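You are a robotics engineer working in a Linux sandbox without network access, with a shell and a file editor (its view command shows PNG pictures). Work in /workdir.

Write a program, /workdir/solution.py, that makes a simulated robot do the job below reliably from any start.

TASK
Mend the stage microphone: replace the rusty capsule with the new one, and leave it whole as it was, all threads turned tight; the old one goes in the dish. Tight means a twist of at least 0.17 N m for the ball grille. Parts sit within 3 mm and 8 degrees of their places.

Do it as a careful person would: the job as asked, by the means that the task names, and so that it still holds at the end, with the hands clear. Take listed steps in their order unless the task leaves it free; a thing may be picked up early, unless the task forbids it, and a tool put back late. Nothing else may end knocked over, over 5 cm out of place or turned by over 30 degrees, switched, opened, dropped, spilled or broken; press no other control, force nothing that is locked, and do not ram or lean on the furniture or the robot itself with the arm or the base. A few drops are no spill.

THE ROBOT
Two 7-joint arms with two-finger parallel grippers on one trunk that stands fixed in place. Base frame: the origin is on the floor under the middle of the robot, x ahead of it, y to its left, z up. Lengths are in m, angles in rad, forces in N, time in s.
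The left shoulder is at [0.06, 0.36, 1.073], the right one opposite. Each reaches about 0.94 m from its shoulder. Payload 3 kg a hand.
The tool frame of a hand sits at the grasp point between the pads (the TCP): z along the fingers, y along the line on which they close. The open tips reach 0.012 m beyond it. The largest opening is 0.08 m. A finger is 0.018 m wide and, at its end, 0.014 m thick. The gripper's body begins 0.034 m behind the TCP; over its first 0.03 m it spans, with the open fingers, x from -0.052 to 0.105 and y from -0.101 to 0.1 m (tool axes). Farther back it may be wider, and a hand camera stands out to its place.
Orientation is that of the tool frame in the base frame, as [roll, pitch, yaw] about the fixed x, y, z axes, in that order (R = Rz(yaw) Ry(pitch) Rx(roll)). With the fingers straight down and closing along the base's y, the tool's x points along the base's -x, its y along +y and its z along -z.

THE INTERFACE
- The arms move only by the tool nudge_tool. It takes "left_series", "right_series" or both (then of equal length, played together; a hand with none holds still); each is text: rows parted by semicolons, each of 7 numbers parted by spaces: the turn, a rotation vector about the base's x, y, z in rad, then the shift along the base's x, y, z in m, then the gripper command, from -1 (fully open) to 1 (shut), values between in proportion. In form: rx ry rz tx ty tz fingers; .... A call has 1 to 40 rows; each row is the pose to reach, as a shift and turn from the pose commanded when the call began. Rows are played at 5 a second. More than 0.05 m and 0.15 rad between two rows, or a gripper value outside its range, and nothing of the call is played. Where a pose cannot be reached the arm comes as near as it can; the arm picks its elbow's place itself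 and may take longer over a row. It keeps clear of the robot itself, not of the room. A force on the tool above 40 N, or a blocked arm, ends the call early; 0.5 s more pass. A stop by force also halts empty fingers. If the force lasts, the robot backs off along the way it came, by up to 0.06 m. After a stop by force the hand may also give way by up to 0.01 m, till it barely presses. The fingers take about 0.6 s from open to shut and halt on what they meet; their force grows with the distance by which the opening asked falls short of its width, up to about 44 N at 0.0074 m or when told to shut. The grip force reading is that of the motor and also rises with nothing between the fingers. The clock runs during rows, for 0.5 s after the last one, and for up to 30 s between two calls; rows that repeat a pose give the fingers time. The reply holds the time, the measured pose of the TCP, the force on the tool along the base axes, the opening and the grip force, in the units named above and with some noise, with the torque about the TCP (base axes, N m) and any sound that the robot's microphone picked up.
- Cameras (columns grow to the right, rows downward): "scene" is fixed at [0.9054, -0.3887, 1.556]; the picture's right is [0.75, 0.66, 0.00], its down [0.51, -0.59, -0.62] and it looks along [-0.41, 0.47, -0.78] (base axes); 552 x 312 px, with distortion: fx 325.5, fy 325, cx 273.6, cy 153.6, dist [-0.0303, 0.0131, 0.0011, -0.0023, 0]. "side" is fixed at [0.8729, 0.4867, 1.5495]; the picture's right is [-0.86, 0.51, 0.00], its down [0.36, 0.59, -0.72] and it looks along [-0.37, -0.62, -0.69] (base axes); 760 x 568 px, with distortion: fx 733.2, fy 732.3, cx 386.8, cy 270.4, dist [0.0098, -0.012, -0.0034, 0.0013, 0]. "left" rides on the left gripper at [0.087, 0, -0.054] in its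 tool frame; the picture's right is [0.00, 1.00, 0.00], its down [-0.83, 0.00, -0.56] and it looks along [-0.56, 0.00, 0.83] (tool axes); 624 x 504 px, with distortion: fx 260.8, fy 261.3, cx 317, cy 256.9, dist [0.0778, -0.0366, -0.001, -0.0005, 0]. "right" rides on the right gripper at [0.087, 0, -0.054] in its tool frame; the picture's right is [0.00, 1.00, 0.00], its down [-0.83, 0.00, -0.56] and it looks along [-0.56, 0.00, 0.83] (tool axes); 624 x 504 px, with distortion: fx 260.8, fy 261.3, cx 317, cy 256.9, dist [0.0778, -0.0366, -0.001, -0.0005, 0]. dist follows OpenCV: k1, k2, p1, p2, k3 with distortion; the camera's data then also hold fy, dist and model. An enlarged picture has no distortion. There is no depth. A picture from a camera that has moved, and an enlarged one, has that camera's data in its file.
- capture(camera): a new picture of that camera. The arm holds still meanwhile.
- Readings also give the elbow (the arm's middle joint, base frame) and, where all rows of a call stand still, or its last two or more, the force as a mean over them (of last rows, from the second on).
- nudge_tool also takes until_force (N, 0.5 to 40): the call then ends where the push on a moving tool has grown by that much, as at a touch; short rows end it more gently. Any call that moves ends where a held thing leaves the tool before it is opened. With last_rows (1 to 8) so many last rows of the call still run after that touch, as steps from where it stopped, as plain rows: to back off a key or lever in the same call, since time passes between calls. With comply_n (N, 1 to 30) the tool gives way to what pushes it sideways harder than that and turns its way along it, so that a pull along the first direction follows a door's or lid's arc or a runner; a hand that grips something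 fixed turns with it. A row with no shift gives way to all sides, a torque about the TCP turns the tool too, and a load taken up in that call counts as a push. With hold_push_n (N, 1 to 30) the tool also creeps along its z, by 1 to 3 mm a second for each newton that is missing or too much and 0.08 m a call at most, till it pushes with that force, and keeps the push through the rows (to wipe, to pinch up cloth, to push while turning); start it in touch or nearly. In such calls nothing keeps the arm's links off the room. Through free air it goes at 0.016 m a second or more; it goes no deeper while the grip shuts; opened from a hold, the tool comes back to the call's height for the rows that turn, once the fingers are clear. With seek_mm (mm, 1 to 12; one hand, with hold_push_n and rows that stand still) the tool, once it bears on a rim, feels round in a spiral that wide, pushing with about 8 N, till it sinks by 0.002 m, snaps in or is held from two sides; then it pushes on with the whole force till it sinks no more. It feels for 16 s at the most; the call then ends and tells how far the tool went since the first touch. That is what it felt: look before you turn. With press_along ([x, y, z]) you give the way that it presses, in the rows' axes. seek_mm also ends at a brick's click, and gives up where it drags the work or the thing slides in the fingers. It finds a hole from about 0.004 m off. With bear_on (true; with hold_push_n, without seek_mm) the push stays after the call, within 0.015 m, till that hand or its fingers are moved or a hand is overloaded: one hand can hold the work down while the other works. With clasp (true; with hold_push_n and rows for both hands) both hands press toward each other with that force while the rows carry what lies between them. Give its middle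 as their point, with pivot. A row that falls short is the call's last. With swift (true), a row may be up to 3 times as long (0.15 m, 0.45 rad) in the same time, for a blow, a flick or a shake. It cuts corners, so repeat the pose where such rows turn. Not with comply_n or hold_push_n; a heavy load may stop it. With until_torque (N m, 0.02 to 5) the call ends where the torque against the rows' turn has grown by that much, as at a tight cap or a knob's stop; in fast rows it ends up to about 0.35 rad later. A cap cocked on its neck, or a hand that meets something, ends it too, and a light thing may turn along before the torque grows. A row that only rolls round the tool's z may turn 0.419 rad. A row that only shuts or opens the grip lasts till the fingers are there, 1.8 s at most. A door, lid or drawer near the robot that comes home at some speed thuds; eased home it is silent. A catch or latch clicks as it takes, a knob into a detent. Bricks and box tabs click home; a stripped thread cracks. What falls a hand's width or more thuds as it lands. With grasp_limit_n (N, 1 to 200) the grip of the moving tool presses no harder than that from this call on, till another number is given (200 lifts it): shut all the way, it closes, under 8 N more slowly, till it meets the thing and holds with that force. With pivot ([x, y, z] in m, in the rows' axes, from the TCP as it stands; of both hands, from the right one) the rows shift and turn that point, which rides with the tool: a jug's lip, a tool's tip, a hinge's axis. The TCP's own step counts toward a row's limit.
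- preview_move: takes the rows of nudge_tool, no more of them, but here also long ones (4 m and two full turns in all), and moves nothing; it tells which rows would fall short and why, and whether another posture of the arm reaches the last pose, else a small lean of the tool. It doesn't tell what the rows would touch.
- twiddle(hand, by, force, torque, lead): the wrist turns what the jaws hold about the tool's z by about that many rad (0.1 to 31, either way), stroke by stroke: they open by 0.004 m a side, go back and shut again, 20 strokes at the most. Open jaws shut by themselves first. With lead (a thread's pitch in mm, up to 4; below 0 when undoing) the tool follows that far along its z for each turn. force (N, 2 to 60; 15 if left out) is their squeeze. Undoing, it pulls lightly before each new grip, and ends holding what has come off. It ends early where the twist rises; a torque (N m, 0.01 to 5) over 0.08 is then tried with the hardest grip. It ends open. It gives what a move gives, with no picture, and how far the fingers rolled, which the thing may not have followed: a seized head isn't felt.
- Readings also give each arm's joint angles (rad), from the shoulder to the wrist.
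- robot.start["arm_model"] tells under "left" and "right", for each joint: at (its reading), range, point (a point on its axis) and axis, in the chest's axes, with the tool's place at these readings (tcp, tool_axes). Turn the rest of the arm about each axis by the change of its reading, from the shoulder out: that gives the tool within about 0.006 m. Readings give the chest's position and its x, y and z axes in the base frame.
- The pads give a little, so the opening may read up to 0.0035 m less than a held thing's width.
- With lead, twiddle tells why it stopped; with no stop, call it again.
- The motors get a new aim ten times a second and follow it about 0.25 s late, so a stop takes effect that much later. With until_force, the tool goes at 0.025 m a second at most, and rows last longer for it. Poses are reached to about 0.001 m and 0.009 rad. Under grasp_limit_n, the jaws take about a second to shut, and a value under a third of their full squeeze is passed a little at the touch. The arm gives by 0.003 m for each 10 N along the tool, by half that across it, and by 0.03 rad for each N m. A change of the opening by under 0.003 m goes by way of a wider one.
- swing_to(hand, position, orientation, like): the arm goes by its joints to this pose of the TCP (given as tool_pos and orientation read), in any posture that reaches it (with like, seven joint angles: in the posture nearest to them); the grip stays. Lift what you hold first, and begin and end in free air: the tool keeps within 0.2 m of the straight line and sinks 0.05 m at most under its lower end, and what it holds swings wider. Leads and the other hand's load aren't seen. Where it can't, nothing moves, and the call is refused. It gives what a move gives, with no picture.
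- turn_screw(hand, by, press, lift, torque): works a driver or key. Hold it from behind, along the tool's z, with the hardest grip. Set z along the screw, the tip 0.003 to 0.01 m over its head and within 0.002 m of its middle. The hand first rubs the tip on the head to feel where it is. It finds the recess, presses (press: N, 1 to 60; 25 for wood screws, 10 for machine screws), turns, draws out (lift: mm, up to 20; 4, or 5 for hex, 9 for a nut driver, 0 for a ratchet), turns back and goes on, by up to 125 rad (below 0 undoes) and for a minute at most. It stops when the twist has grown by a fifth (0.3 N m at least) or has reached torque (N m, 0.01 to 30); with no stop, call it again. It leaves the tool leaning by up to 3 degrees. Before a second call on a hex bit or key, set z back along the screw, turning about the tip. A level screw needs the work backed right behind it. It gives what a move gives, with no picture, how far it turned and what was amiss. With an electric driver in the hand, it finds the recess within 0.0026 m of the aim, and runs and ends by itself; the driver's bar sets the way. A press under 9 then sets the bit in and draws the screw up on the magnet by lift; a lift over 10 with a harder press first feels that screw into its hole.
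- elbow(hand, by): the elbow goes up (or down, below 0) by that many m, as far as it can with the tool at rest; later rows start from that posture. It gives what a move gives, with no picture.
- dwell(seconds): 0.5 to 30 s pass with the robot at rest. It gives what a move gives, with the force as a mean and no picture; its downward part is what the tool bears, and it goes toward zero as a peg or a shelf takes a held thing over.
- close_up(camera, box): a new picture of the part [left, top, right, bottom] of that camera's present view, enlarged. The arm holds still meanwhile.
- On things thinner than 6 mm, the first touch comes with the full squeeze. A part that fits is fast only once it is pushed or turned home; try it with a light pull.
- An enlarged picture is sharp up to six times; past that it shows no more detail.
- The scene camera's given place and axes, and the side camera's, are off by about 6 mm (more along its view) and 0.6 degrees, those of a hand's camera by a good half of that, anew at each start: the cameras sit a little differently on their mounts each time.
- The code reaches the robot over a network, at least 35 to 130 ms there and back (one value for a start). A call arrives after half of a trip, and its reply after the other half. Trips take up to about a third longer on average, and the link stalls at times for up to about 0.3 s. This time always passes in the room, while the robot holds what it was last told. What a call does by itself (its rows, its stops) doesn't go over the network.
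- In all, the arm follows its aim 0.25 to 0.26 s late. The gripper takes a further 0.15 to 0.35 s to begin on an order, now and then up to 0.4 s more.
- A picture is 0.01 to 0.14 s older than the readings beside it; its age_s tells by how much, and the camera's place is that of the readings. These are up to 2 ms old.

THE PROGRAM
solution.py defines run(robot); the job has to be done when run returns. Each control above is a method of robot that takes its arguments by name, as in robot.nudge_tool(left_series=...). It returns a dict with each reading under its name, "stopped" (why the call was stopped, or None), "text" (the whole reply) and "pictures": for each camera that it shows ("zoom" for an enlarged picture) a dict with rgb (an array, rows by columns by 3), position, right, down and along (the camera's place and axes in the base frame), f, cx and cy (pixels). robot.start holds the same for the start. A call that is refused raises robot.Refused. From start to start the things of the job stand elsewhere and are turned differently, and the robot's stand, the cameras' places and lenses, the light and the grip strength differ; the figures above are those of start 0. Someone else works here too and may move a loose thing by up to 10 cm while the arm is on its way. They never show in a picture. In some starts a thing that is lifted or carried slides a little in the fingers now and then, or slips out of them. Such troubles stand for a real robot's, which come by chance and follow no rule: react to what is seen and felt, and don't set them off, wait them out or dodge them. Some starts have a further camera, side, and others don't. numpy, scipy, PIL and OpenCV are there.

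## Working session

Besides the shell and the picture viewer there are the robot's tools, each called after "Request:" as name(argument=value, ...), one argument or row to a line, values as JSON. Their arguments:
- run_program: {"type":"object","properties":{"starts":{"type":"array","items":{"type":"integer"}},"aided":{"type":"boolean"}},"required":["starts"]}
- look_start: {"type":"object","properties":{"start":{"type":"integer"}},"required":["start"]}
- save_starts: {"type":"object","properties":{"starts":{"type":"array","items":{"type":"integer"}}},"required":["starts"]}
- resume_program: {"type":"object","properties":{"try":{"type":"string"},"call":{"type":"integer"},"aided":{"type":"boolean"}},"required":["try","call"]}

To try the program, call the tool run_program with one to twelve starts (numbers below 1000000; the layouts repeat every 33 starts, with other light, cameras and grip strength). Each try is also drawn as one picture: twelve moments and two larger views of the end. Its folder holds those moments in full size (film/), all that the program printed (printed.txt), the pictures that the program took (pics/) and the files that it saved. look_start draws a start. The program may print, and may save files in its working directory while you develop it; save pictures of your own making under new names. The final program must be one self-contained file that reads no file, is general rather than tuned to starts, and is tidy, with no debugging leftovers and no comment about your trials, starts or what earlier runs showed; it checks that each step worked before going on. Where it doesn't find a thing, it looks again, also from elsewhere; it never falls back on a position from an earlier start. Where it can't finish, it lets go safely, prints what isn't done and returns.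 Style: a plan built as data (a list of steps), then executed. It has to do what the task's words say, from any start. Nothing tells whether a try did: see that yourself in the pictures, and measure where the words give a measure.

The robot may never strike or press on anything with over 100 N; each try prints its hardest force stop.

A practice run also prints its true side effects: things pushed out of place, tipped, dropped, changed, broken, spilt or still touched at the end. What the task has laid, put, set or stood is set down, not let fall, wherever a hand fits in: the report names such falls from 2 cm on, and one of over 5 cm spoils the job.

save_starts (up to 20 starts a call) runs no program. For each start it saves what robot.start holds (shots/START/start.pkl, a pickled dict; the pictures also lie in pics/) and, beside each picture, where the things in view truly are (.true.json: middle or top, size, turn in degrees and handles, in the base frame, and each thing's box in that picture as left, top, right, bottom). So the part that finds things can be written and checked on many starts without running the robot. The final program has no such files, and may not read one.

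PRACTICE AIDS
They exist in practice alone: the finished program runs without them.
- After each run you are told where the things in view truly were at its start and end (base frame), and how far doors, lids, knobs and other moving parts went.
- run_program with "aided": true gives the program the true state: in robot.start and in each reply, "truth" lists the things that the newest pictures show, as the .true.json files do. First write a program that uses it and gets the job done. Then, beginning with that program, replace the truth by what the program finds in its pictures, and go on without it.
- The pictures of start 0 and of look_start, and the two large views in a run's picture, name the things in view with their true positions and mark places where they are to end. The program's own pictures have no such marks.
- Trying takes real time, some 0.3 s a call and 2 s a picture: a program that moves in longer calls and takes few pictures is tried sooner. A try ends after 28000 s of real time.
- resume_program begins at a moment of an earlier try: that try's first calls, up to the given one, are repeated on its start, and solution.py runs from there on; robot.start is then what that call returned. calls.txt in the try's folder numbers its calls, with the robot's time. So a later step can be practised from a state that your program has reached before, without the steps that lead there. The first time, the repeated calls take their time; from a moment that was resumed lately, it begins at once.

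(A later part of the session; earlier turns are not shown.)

```bash
cd /workdir; ls; ls src runs; cat src/a_geom.py; cat src/b_vision.py
```

```text
base.py
e1.py
e2.py
e3.py
e4.py
e5.py
e6.py
e7.py
e8.py
e9.py
lib_dev.py
mont.py
pics
runs
shots
solution.py
src
start0
t_aff.py
t_cal.py
t_col.py
t_fit.py
t_hand.py
v
vis0.py
runs:
003_start0
004_start0
005_start0
006_start0
007_start3
008_start0
009_start0
010_start3
012_start0

src:
a_geom.py
b_vision.py
"""Replaces the rusty capsule of a stage microphone with a new one.

The microphone stands loose on the desk. From the top it is a stack of a screwed-on ball grille, a
foam liner and the capsule, which plugs into a brass socket. All of them are round, so the hand
cameras measure each one by fitting its outline. PLAN, at the end of the file, lists the steps.
Lengths are in m, angles in rad, forces in N.
"""
from dataclasses import dataclass
from functools import cached_property
from typing import Callable, NamedTuple

import cv2
import numpy as np
from scipy import ndimage
from scipy.optimize import least_squares, minimize
from scipy.spatial import ConvexHull
from scipy.spatial.transform import Rotation


class Trouble(Exception):
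    """Something did not go as it should; the step may be tried again."""


# ------------------------------------------------------------------------------------- geometry

UP = np.array([0.0, 0.0, 1.0])
FINGERS_DOWN = np.diag([-1.0, 1.0, -1.0])


def length(vector):
    return np.linalg.norm(vector, axis=-1)


def unit(vector):
    return vector / np.maximum(length(vector), 1e-12)[..., None]


def turn(rotation_vector):
    return Rotation.from_rotvec(rotation_vector).as_matrix()


def turn_vector(matrix):
    return Rotation.from_matrix(matrix).as_rotvec()


def angle_between(a, b):
    return np.arctan2(length(np.cross(a, b)), a @ b)


def swing(a, b):
    """Rotation vector of the shortest turn from direction a to direction b."""
    return unit(np.cross(a, b)) * angle_between(a, b)


def heading(angle):
    return np.array([np.cos(angle), np.sin(angle), 0.0])


def at_height(point, z):
    return np.array([point[0], point[1], z])


def level_distance(a, b):
    return length(a[..., :2] - b[..., :2])


def frame_about(axis):
    """Axes with z along the given one and y level."""
    y = unit(np.cross(UP, axis)) if abs(axis[2]) < 0.999999 else np.array([0.0, 1.0, 0.0])
    x = unit(np.cross(y, axis))
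    return np.column_stack([x, np.cross(axis, x), axis])


def circle(radius, height=0.0, count=96):
    angles = np.linspace(0, 2 * np.pi, count, endpoint=False)
    return np.column_stack([radius * np.cos(angles), radius * np.sin(angles), np.full(count, height)])


class Pose(NamedTuple):
    """Where a round part is: the middle of its lower end, and the direction to its top."""
    foot: np.ndarray
    axis: np.ndarray = UP

    def at(self, height):
        return self.foot + height * self.axis

    def place(self, points):
        return self.foot + points @ frame_about(self.axis).T

    @property
    def tilt(self):
        return angle_between(self.axis, UP)


class Frame(NamedTuple):
    """Place and axes of a tool or a camera."""
    origin: np.ndarray
    axes: np.ndarray

    def outward(self, points):
        return self.origin + points @ self.axes.T

    def inward(self, points):
        return (points - self.origin) @ self.axes

    def shifted(self, shift):
        return Frame(self.origin + shift, self.axes)


# ------------------------------------------------------------------------------------- pictures

class View:
    """A picture with its camera. `mount` corrects the camera's given place and axes, and `neutral`
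    is the tint that grey things have in it."""

    def __init__(self, picture, mount, neutral, tool):
        self.picture, self.mount, self.neutral, self.tool = picture, mount, neutral, tool
        axes = np.column_stack([picture[key] for key in ("right", "down", "along")])
        given = Frame(np.asarray(picture["position"], float), turn(turn_vector(axes)))
        self.camera = Frame(given.outward(mount[:3]), given.axes @ turn(mount[3:]))
        self.focal = np.array([picture["f"], picture.get("fy", picture["f"])])
        self.centre = np.array([picture["cx"], picture["cy"]])

    def remounted(self, change):
        return View(self.picture, self.mount + change, self.neutral, self.tool)

    def project(self, points):
        local = self.camera.inward(points)
        flat = np.clip(local[..., :2] / np.maximum(local[..., 2:], 1e-3), -9, 9)
        x, y = flat[..., 0], flat[..., 1]
        k1, k2, p1, p2, k3 = self.picture.get("dist", np.zeros(5))
        r2 = np.minimum(x * x + y * y, 2.6)
        radial = 1 + r2 * (k1 + r2 * (k2 + r2 * k3))
        bent = [x * radial + 2 * p1 * x * y + p2 * (r2 + 2 * x * x),
                y * radial + 2 * p2 * x * y + p1 * (r2 + 2 * y * y)]
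        return np.stack(bent, axis=-1) * self.focal + self.centre

    def rays(self, pixels):
        """Directions through pixels of an enlarged picture, which has no distortion."""
        flat = (pixels - self.centre) / self.focal
        return unit(np.concatenate([flat, np.ones_like(flat[..., :1])], axis=-1)) @ self.camera.axes.T

    def scale(self, point):
        """Pixels to the metre at that point."""
        return self.focal[0] / max(self.camera.inward(point)[2], 0.03)

    def read(self, image, points):
        return sample(image, self.project(points))

    @cached_property
    def log_rgb(self):
        return np.log(cv2.GaussianBlur(np.asarray(self.picture["rgb"], np.float32), (0, 0), 0.8) + 6)

    @cached_property
    def brightness(self):
        return self.log_rgb.mean(axis=2)

    @cached_property
    def tint(self):
        """Log ratios of red and of blue to green; shade hardly changes them."""
        return (self.log_rgb[..., [0, 2]] - self.log_rgb[..., [1]] - self.neutral).astype(np.float32)


def sample(image, pixels):
    """The image at an array of pixel places; zero outside of it."""
    grid = pixels.astype(np.float32).reshape(-1, pixels.shape[-2], 2)
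    values = cv2.remap(np.asarray(image, np.float32), grid, None, cv2.INTER_LINEAR)
    return values.reshape(pixels.shape[:-1] + image.shape[2:])


def ramp(values, zero, one):
    return np.clip((values - zero) / (one - zero), 0, 1)


def disc(radius):
    size = 2 * max(1, round(radius)) + 1
    return cv2.getStructuringElement(cv2.MORPH_ELLIPSE, (size, size))


def tinted(red, blue):
    """A test, from 0 to 1 for each pixel, for a tint within these two ranges."""
    def likeness(view, _scale=None):
        low, high = np.transpose([red, blue])
        return ramp(np.minimum(view.tint - low, high - view.tint).min(axis=2), -0.05, 0.05)
    return likeness


def meshed(view, scale):
    """The same for wire mesh: bright and dark side by side at every place."""
    cell = disc(0.002 * scale)
    bright = cv2.morphologyEx(view.brightness, cv2.MORPH_CLOSE, cell)
    dark = cv2.morphologyEx(view.brightness, cv2.MORPH_OPEN, cell)
    return ramp(bright - dark, 0.12, 0.45)


# ---------------------------------------------------------------------------------------- parts

@dataclass(frozen=True, eq=False)
class Part:
    name: str
    likeness: Callable      # how its pixels look
    profile: tuple          # radius and height over its foot along the body that looks like that
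    seat: float             # height of its foot over the desk when it is in its place
    entry: float = 0.0      # how far over that place it first meets the microphone
    play: float = 0.0       # how far over that place it may stay when it is merely put on
    grip: float = 0.0       # height over its foot at which it is held
    squeeze: float = 0.0

    @cached_property
    def radius(self):
        return max(radius for radius, _ in self.profile)

    @cached_property
    def height(self):
        return self.profile[-1][1]

    @cached_property
    def middle(self):
        return (self.profile[0][1] + self.height) / 2

    @cached_property
    def points(self):
        return np.vstack([circle(radius, height) for radius, height in self.profile])

    def centred(self, point, axis=UP):
        return Pose(point - self.middle * axis, axis)


def can_profile(radius, bottom, top, rounding):
    arc = np.linspace(0, np.pi / 2, 5)
    return ((radius, bottom), *zip(radius - rounding * (1 - np.cos(arc)), top - rounding * (1 - np.sin(arc))))


def ball_profile(radius, middle):
    arc = np.linspace(0, np.pi, 41)
    return tuple(zip(radius * np.sin(arc), middle - radius * np.cos(arc)))


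CAPSULE = dict(profile=can_profile(0.012, 0.010, 0.033, 0.001), seat=0.130, entry=0.009, play=0.002,
               grip=0.024, squeeze=20)
NEW = Part("new capsule", tinted(red=(-9, -0.2), blue=(0.2, 9)), **CAPSULE)
RUSTY = Part("rusty capsule", tinted(red=(0.2, 0.65), blue=(-0.7, -0.03)), **CAPSULE)
LINER = Part("foam liner", tinted(red=(-0.2, 0.2), blue=(-9, -0.45)), can_profile(0.015, 0.0, 0.029, 0.001),
             seat=0.139, entry=0.024, play=0.002, grip=0.019, squeeze=15)
GRILLE = Part("ball grille", meshed, ball_profile(0.0255, 0.0285),
              seat=0.130, entry=0.038, play=0.0055, grip=0.0285, squeeze=25)
SOCKET = Part("brass socket", tinted(red=(0.05, 0.6), blue=(-9, -0.8)), ((0.015, 0.0),), seat=0.139)


# -------------------------------------------------------------------------------- outline fitting

class Fit(NamedTuple):
    pose: Pose
    quality: float          # share of the outline that lies on an edge of the part's colour
    remount: np.ndarray


def outline(part, frame, view, count=120):
    """Points of the part, in its own axes, along its outline in the view, and the outward normals."""
    pixels = view.project(frame.outward(part.points))
    hull = ConvexHull(pixels, qhull_options="QJ").vertices
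    loop = np.append(hull, hull[0])
    sides = np.diff(pixels[loop], axis=0)
    along = np.append(0, np.cumsum(length(sides)))
    spots = (np.arange(count) + 0.5) / count * along[-1]
    points = np.column_stack([np.interp(spots, along, column) for column in part.points[loop].T])
    normals = unit(sides[np.searchsorted(along, spots) - 1])[:, ::-1] * [1, -1]
    in_tool = view.tool.inward(frame.outward(points))
    clear_of_pads = np.abs(in_tool[:, [0, 2]]).max(axis=1) > 0.012
    return points[clear_of_pads], normals[clear_of_pads]


def edges_near(view, likeness, pixels, normals, reach):
    """Along each normal, the sharpest edge at which the part's colour ends, and whether there is one."""
    steps = np.arange(-reach - 8, reach + 8, 0.25)
    lines = pixels[:, None] + steps[:, None] * normals[:, None]
    ending = -25 * ndimage.gaussian_filter1d(sample(likeness, lines), 10, axis=1, order=1)
    sharpness = length(ndimage.gaussian_filter1d(np.exp(sample(view.log_rgb, lines)), 3, axis=1, order=1))
    best = np.argmax(np.maximum(ending, 0.02) * sharpness * (np.abs(steps) <= reach), axis=1)
    each = np.arange(len(pixels))
    framed = sample(view.brightness, lines)[each, np.minimum(best + 16, len(steps) - 1)] > 1
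    return lines[each, best], framed, ending[each, best] > 0.2


def fit_outline(part, views, guess, lift=0.02, tilt=0.3, calibrate=False):
    """The pose whose outline lies best on the edges in the views. `lift` and `tilt` tell how
    uncertain the guess is in height and direction; with `calibrate` the camera's mount is free too."""
    middle, axes = guess.at(part.middle), frame_about(guess.axis)
    spread = np.array([0.03, 0.03, lift] + [tilt] * 3 + [0.5] + ([0.003] * 3 + [0.006] * 3) * calibrate)
    scales = [view.scale(middle) for view in views]
    likenesses = [part.likeness(view, scale) for view, scale in zip(views, scales)]

    def unpack(state):
        change = state * spread
        turned = turn(change[3:6]) @ axes
        frame = Frame(middle + change[:3] - part.middle * turned[:, 2], turned)
        return frame, change[6], [view.remounted(change[7:]) for view in views] if calibrate else views

    def misses(state, matches):
        frame, swell, seen = unpack(state)
        return np.concatenate([(((view.project(frame.outward(points)) - edges) * normals).sum(axis=1) + swell)
                               / max(0.7, 0.00012 * scale)
                               for view, scale, (points, normals, edges) in zip(seen, scales, matches)])

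    def costs(state, matches):
        miss = misses(state, matches)
        return np.concatenate([0.5 * np.sign(miss) * np.sqrt(np.log1p(miss ** 2)), state])

    state = np.zeros(len(spread))
    for reach in (0.005, 0.003, 0.0015, 0.0008, 0.0008):
        frame, _, seen = unpack(state)
        matches, coloured, count = [], [], 0
        for view, likeness, scale in zip(seen, likenesses, scales):
            points, normals = outline(part, frame, view)
            pixels = view.project(frame.outward(points))
            edges, framed, ends = edges_near(view, likeness, pixels, normals, max(5, reach * scale))
            matches.append((points[framed], normals[framed], edges[framed]))
            coloured.extend(ends[framed])
            count += len(points)
        state = least_squares(costs, state, args=(matches,), max_nfev=15).x
    frame = unpack(state)[0]
    hits = (np.abs(misses(state, matches)) < 2.5) & np.array(coloured, bool)
    return Fit(Pose(frame.origin, frame.axes[:, 2]), hits.sum() / max(count, 1), (state * spread)[7:])


def shift_onto_colour(part, view, guess):
    """The guess, moved level to where the picture shows a patch of the part's colour and size."""
    middle, shrink = guess.at(part.middle), 4
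    scale = view.scale(middle)
    likeness = cv2.resize(part.likeness(view, scale).astype(np.float32), None,
                          fx=1 / shrink, fy=1 / shrink, interpolation=cv2.INTER_AREA)
    corners = np.clip((view.project(guess.place(part.points)) - view.project(middle)) / shrink, -150, 150)
    border = 0.004 * scale / shrink
    half = int(np.abs(corners).max() + border + 2)
    inside = np.zeros((2 * half + 1,) * 2, np.float32)
    cv2.fillConvexPoly(inside, cv2.convexHull(np.int32(np.round(corners + half))), 1)
    around = cv2.dilate(inside, disc(border)) - inside
    if part is SOCKET:
        inside -= cv2.erode(inside, disc(border))
    match = cv2.filter2D(likeness, -1, inside / inside.sum() - 0.8 * around / around.sum(),
                         borderType=cv2.BORDER_CONSTANT)
    ray = view.rays((np.array(cv2.minMaxLoc(match)[3]) + 0.5) * shrink - 0.5)
    eye = view.camera.origin
    distance = (middle[2] - eye[2]) / ray[2] if ray[2] < -0.4 else length(middle - eye)
    return part.centred(eye + distance * ray, guess.axis)


def mesh_axis(view, pose):
    """The grille's axis, from its wires: each runs either around the axis or toward it."""
    middle, eye = pose.at(GRILLE.middle), view.camera.origin
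    rows, columns = np.mgrid[:view.brightness.shape[0]:3, :view.brightness.shape[1]:3].reshape(2, -1)
    pixels = np.column_stack([columns, rows]).astype(float)
    slopes = np.stack([cv2.Scharr(view.brightness, -1, *way)[rows, columns] for way in ((1, 0), (0, 1))], -1)
    rays = view.rays(pixels)
    off_middle = length(np.cross(rays, middle - eye))
    chosen = np.argsort(-length(slopes) * (off_middle < 0.85 * GRILLE.radius))[:1200]
    chosen = chosen[off_middle[chosen] < 0.85 * GRILLE.radius]
    rays, pixels, slopes = rays[chosen], pixels[chosen], slopes[chosen]
    depth = rays @ (middle - eye) - np.sqrt(GRILLE.radius ** 2 - off_middle[chosen] ** 2)
    normals = unit(eye + depth[:, None] * rays - middle)
    wires = unit(np.cross(normals, np.cross(rays, view.rays(pixels + unit(slopes)[:, ::-1] * [1, -1]))))
    across = np.cross(normals, wires)

    def disorder(axes):
        return -np.exp(2 * np.cos(4 * np.arctan2(axes @ across.T, axes @ wires.T))).sum(axis=-1)

    trials = np.vstack([circle(np.sin(tilt), np.cos(tilt), 72) for tilt in np.linspace(0, np.pi / 2, 19)])
    axis = unit(minimize(disorder, trials[np.argmin(disorder(trials))], method="Powell").x)
    return axis if axis[2] > 0 else -axis
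```

```bash
cd /workdir; cat t_fit.py; cat base.py; cat lib_dev.py; cat t_cal.py
```

```text
import pickle,time,sys
exec(open('src/a_geom.py').read()+open('src/b_vision.py').read())
np.set_printoptions(precision=2,suppress=True,linewidth=200)
N=np.array([0.27,-0.23])
CAM=Frame(np.array([0.087,0,-0.054]),np.column_stack([[0,1,0],[-0.8268,0,-0.5625],[-0.5625,0,0.8268]]))
def mk(f,m=np.zeros(6),k=1):
    p=pickle.load(open(f'runs/{f}.pkl','rb'))[k]; v=View(p,np.zeros(6),N,None); A=v.camera.axes@CAM.axes.T
    return View(p,m,N,Frame(v.camera.origin-A@CAM.origin,A))
def draw(part,v,pose):
    im=np.ascontiguousarray(v.picture['rgb'][...,::-1]); fr=Frame(pose.foot,frame_about(pose.axis)); P,n=outline(part,fr,v); px=v.project(fr.outward(P))
    e,a,b=edges_near(v,part.likeness(v,v.scale(pose.foot)),px,n,6)
    for p,q,k in zip(px,e,b): cv2.circle(im,tuple(np.int32(np.round(p))),1,(0,255,0),-1); cv2.circle(im,tuple(np.int32(np.round(q))),1,(0,0,255) if k else (255,0,0),-1)
    return im
def rep(tag,f): print(tag,f.pose.foot*1e3,np.degrees(f.pose.axis[:2]),round(f.quality,2),f.remount*1e3)
if __name__=='__main__':
    fs=[f'007_start3/z{i}' for i in range(7)]
    t=time.time(); f=fit_outline(GRILLE,[mk(x) for x in fs],Pose(np.array([0.773,0.223,0.88])),calibrate=True,tilt=1e-3); rep('cal',f); print(time.time()-t)
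    ims=[]
    for x in fs:
        v=mk(x,f.remount); g=fit_outline(GRILLE,[v],shift_onto_colour(GRILLE,v,Pose(np.array([0.78,0.215,0.88]))),tilt=1e-3); rep(x,g); print('    axis',np.degrees(mesh_axis(v,g.pose)[:2])); ims.append(draw(GRILLE,v,g.pose))
    ims=ims[4:]
    for part,n,P in [(GRILLE,'grille',[0.599,0.248,0.75]),(SOCKET,'ring',[0.648,0.089,0.889]),(LINER,'liner',[0.66,0.25,0.75]),(RUSTY,'rusty',[0.718,0.25,0.75])]:
        fs=[f'012_start0/{n}{i}' for i in range(5 if part is GRILLE else 4)]
        f=fit_outline(part,[mk(x) for x in fs],Pose(np.array(P)),calibrate=True,tilt=1e-3); rep('cal '+n,f)
        if part is GRILLE: m=f.remount
        for x in fs:
            v=mk(x,m); t=time.time(); g=fit_outline(part,[v],shift_onto_colour(part,v,Pose(np.array(P)+[0.005,0.005,0])),tilt=1e-3 if part in(GRILLE,SOCKET) else 0.3); rep(x,g)
            if part is GRILLE: print('    axis',np.degrees(mesh_axis(v,g.pose)[:2]))
            if x[-1] in '02' and part is not GRILLE: ims.append(draw(part,v,g.pose))
        print(time.time()-t)
    cv2.imwrite('v/a.png',np.vstack([np.hstack([cv2.resize(i,(624,503)) for i in ims[k:k+3]]) for k in (0,3,6)]))
import numpy as np, json, pickle
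from scipy.spatial.transform import Rotation as Rot
DOWN=np.array([[-1.,0,0],[0,1,0],[0,0,-1]])
def Rz(a): return Rot.from_rotvec([0,0,a]).as_matrix()
class B:
    def __init__(s,robot):
        s.r=robot; s.last=robot.start; s.g={'left':-1.,'right':-1.}; s.T={}
        s.upd(robot.start)
    def upd(s,rep):
        if 'left_tool_pos' in rep: s.last=rep
        for t in rep.get('truth',[]) or []:
            if isinstance(t,dict): s.T[t['name']]=t
        return rep
    def pos(s,h): return np.array(s.last[h+'_tool_pos'])
    def rot(s,h): return Rot.from_euler('xyz',s.last[h+'_orientation']).as_matrix()
    def show(s,h,tag=''):
        r=s.last
        print(tag,'t',r['t'],'pos',r[h+'_tool_pos'],'ori',r[h+'_orientation'],'F',r[h+'_force'],'M',r[h+'_wrist_torque'],'w',r[h+'_width'],'gf',r[h+'_grasp_force'],'q',r[h+'_joint angles'],'stop',r['stopped'])
    def rows(s,h,p,R,step=0.04,astep=0.13,hold=0):
        p0,R0=s.pos(h),s.rot(h)
        d=np.asarray(p)-p0; rv=Rot.from_matrix((R if R is not None else R0)@R0.T).as_rotvec()
        n=int(max(1,np.ceil(np.linalg.norm(d)/step),np.ceil(np.linalg.norm(rv)/astep)))
        rows=[list(rv*k/n)+list(d*k/n)+[s.g[h]] for k in range(1,n+1)]
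        return rows+[rows[-1]]*hold
    def txt(s,rows): return '; '.join(' '.join('%.5f'%v for v in r) for r in rows)
    def move(s,h,p,R=None,step=0.04,astep=0.13,hold=0,**kw):
        return s.upd(s.r.nudge_tool(**{h+'_series':s.txt(s.rows(h,p,R,step,astep,hold))},**kw))
    def preview(s,h,p,R=None):
        return s.r.preview_move(**{h+'_series':s.txt(s.rows(h,p,R))})
    def grip(s,h,g,n=1,**kw):
        s.g[h]=g
        return s.upd(s.r.nudge_tool(**{h+'_series':s.txt([[0]*6+[g]]*n)},**kw))
    def call(s,name,**kw): return s.upd(getattr(s.r,name)(**kw))
def proj(c,P):
    d=np.asarray(P)-c['position']; z=d@c['along']
    return np.array([c['cx']+c['f']*(d@c['right'])/z,c['cy']+c['f']*(d@c['down'])/z]),z
def zoom(b,cam,P,half,name):
    c=b.call('capture',camera=cam)['pictures'][cam]
    (u,v),z=proj(c,P); k=c['f']*half/z
    H,W=c['rgb'].shape[:2]
    rep=b.call('close_up',camera=cam,box=[int(max(0,u-k)),int(max(0,v-k)),int(min(W,u+k)),int(min(H,v+k))])
    pickle.dump((c,rep['pictures']['zoom']),open(name+'.pkl','wb'))
    return rep
def tr(b,*names):
    for n in names or ('stage microphone handle','ball grille'):
        t=b.T.get(n)
        if t: print('      ',n,t.get('centre'),t.get('yaw'),t.get('tilt'),t.get('foot_top_z'),t.get('size'))
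def extra(rep):
    skip=('t:','left_','right_','chest')
    print('   >>',' | '.join(l for l in rep['text'].split('\n') if not l.startswith(skip)))
def settle(b,h,p,R,tol=0.0004):
    for i in range(6):
        b.move(h,p,R,hold=1)
        if np.linalg.norm((b.pos(h)-p)[:2])<tol and abs(b.pos(h)[2]-p[2])<0.001: break
def brief(b,h,tag,p0=np.zeros(3)):
    r=b.last
    print(tag,'t',r['t'],'d',np.round((b.pos(h)-p0)*1e3,1),'yaw',r[h+'_orientation'][2],'F',r[h+'_force'],'M',r[h+'_wrist_torque'],'w',r[h+'_width'],(r['stopped'] or '')[:90],[l for l in r['text'].split('\n') if 'sound' in l or 'heard' in l])
import pickle, json, glob, numpy as np
def load(s):
    d=pickle.load(open(f'shots/{s}/start.pkl','rb'))
    T={}
    for f in glob.glob(f'shots/{s}/pics/*.true.json'):
        cam=f.split('_')[-1].split('.')[0]
        for t in json.load(open(f))['things']:
            T.setdefault(t['name'],dict(t,cams=[]))['cams'].append(cam)
    return d,T
from vis0 import *
import time
Z=[pickle.load(open(f'runs/007_start3/z{i}.pkl','rb')) for i in range(7)]
def feats(v,c,res=0.001,half=0.3):
    g=np.arange(-half,half,res); X,Y=np.meshgrid(c[0]+g,c[1]+g,indexing='ij')
    uv=v.project(np.stack([X,Y,np.full_like(X,0.76)],-1)).astype(np.float32)
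    im=cv2.remap(cv2.cvtColor(v.rgb,cv2.COLOR_RGB2GRAY),uv[...,0],uv[...,1],cv2.INTER_CUBIC)
    k,d=cv2.SIFT_create(contrastThreshold=0.01).detectAndCompute(im,None)
    p=np.array([q.pt for q in k]); P=np.column_stack([c[0]-half+p[:,1]*res,c[1]-half+p[:,0]*res,np.full(len(p),0.76)])
    return P,d
def calib(idx):
    V=[View(Z[i][0]) for i in idx]; F=[feats(v,(0.8,0.22)) for v in V]
    E1=[];rows=[]
    for a in range(len(V)):
        for b in range(a):
            ms=[m for m,n in cv2.BFMatcher().knnMatch(F[a][1],F[b][1],k=2) if m.distance<0.7*n.distance and np.linalg.norm(F[a][0][m.queryIdx]-F[b][0][m.trainIdx])<0.03]
            for m in ms: rows.append((a,b,unit(F[a][0][m.queryIdx]-V[a].eye)@V[a].axes,unit(F[b][0][m.trainIdx]-V[b].eye)@V[b].axes))
    ia=np.array([r[0] for r in rows]);ib=np.array([r[1] for r in rows]);da=np.array([r[2] for r in rows]);db=np.array([r[3] for r in rows])
    def res(m):
        W=[View(v.pic,m) for v in V]; E=np.array([w.eye for w in W]);A=np.array([w.axes for w in W])
        ra=np.einsum('nij,nj->ni',A[ia],da);rb=np.einsum('nij,nj->ni',A[ib],db);t=E[ia]-E[ib]
        e=np.einsum('ni,ni->n',np.cross(ra,rb),t)/np.sqrt((np.cross(ra,t)**2).sum(1)+(np.cross(rb,t)**2).sum(1))
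        return np.r_[e/0.0008,m[:3]/0.003,m[3:]/0.005]
    r=least_squares(res,np.zeros(6),loss='cauchy',x_scale=0.001)
    print(idx,len(rows),np.round(r.x*1e3,2),'med',np.median(abs(r.fun)),'sd',np.round(np.sqrt(np.diag(np.linalg.inv(r.jac.T@r.jac)))*1e3,2))
    return r.x
def bull(m):
    V=[View(z[1],m) for z in Z]; P=np.array([0.773,0.223,0.934]); O=[]
    for v in V:
        g=np.arange(-0.012,0.012,0.0001); X,Y=np.meshgrid(g,g,indexing='ij')
        uv=v.project(P+np.stack([X,Y,0*X],-1)).astype(np.float32)
        im=cv2.remap(cv2.cvtColor(v.rgb,cv2.COLOR_RGB2GRAY),uv[...,0],uv[...,1],cv2.INTER_CUBIC).astype(np.float32)
        t=np.arange(-45,46)*0.1; r=np.hypot(*np.meshgrid(t,t)); T=((r>1.25)&(r<2.1)|(r>3.4)).astype(np.float32)
        s=cv2.matchTemplate(np.log(im+10),cv2.GaussianBlur(T,(0,0),2),cv2.TM_CCOEFF_NORMED,mask=(r<4.4).astype(np.float32))
        i,j=np.unravel_index(s.argmax(),s.shape); O.append((v.eye,unit(P+[g[i+45],g[j+45],0]-v.eye),s.max()))
    A=sum(np.eye(3)-np.outer(d,d) for e,d,s in O);b=sum((np.eye(3)-np.outer(d,d))@e for e,d,s in O);Q=np.linalg.solve(A,b)
    print('  top',np.round(Q,5),[round(np.linalg.norm(np.cross(Q-e,d))*1e3,2) for e,d,s in O],[round(float(s),2) for e,d,s in O])
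bull(np.zeros(6))
for idx in ([0,1,2,3,4,5,6],[0,1,3,5],[2,4,6],[1,3,5,6],[1,3,5]):
    t=time.time(); m=calib(idx); print(time.time()-t); bull(m)
```

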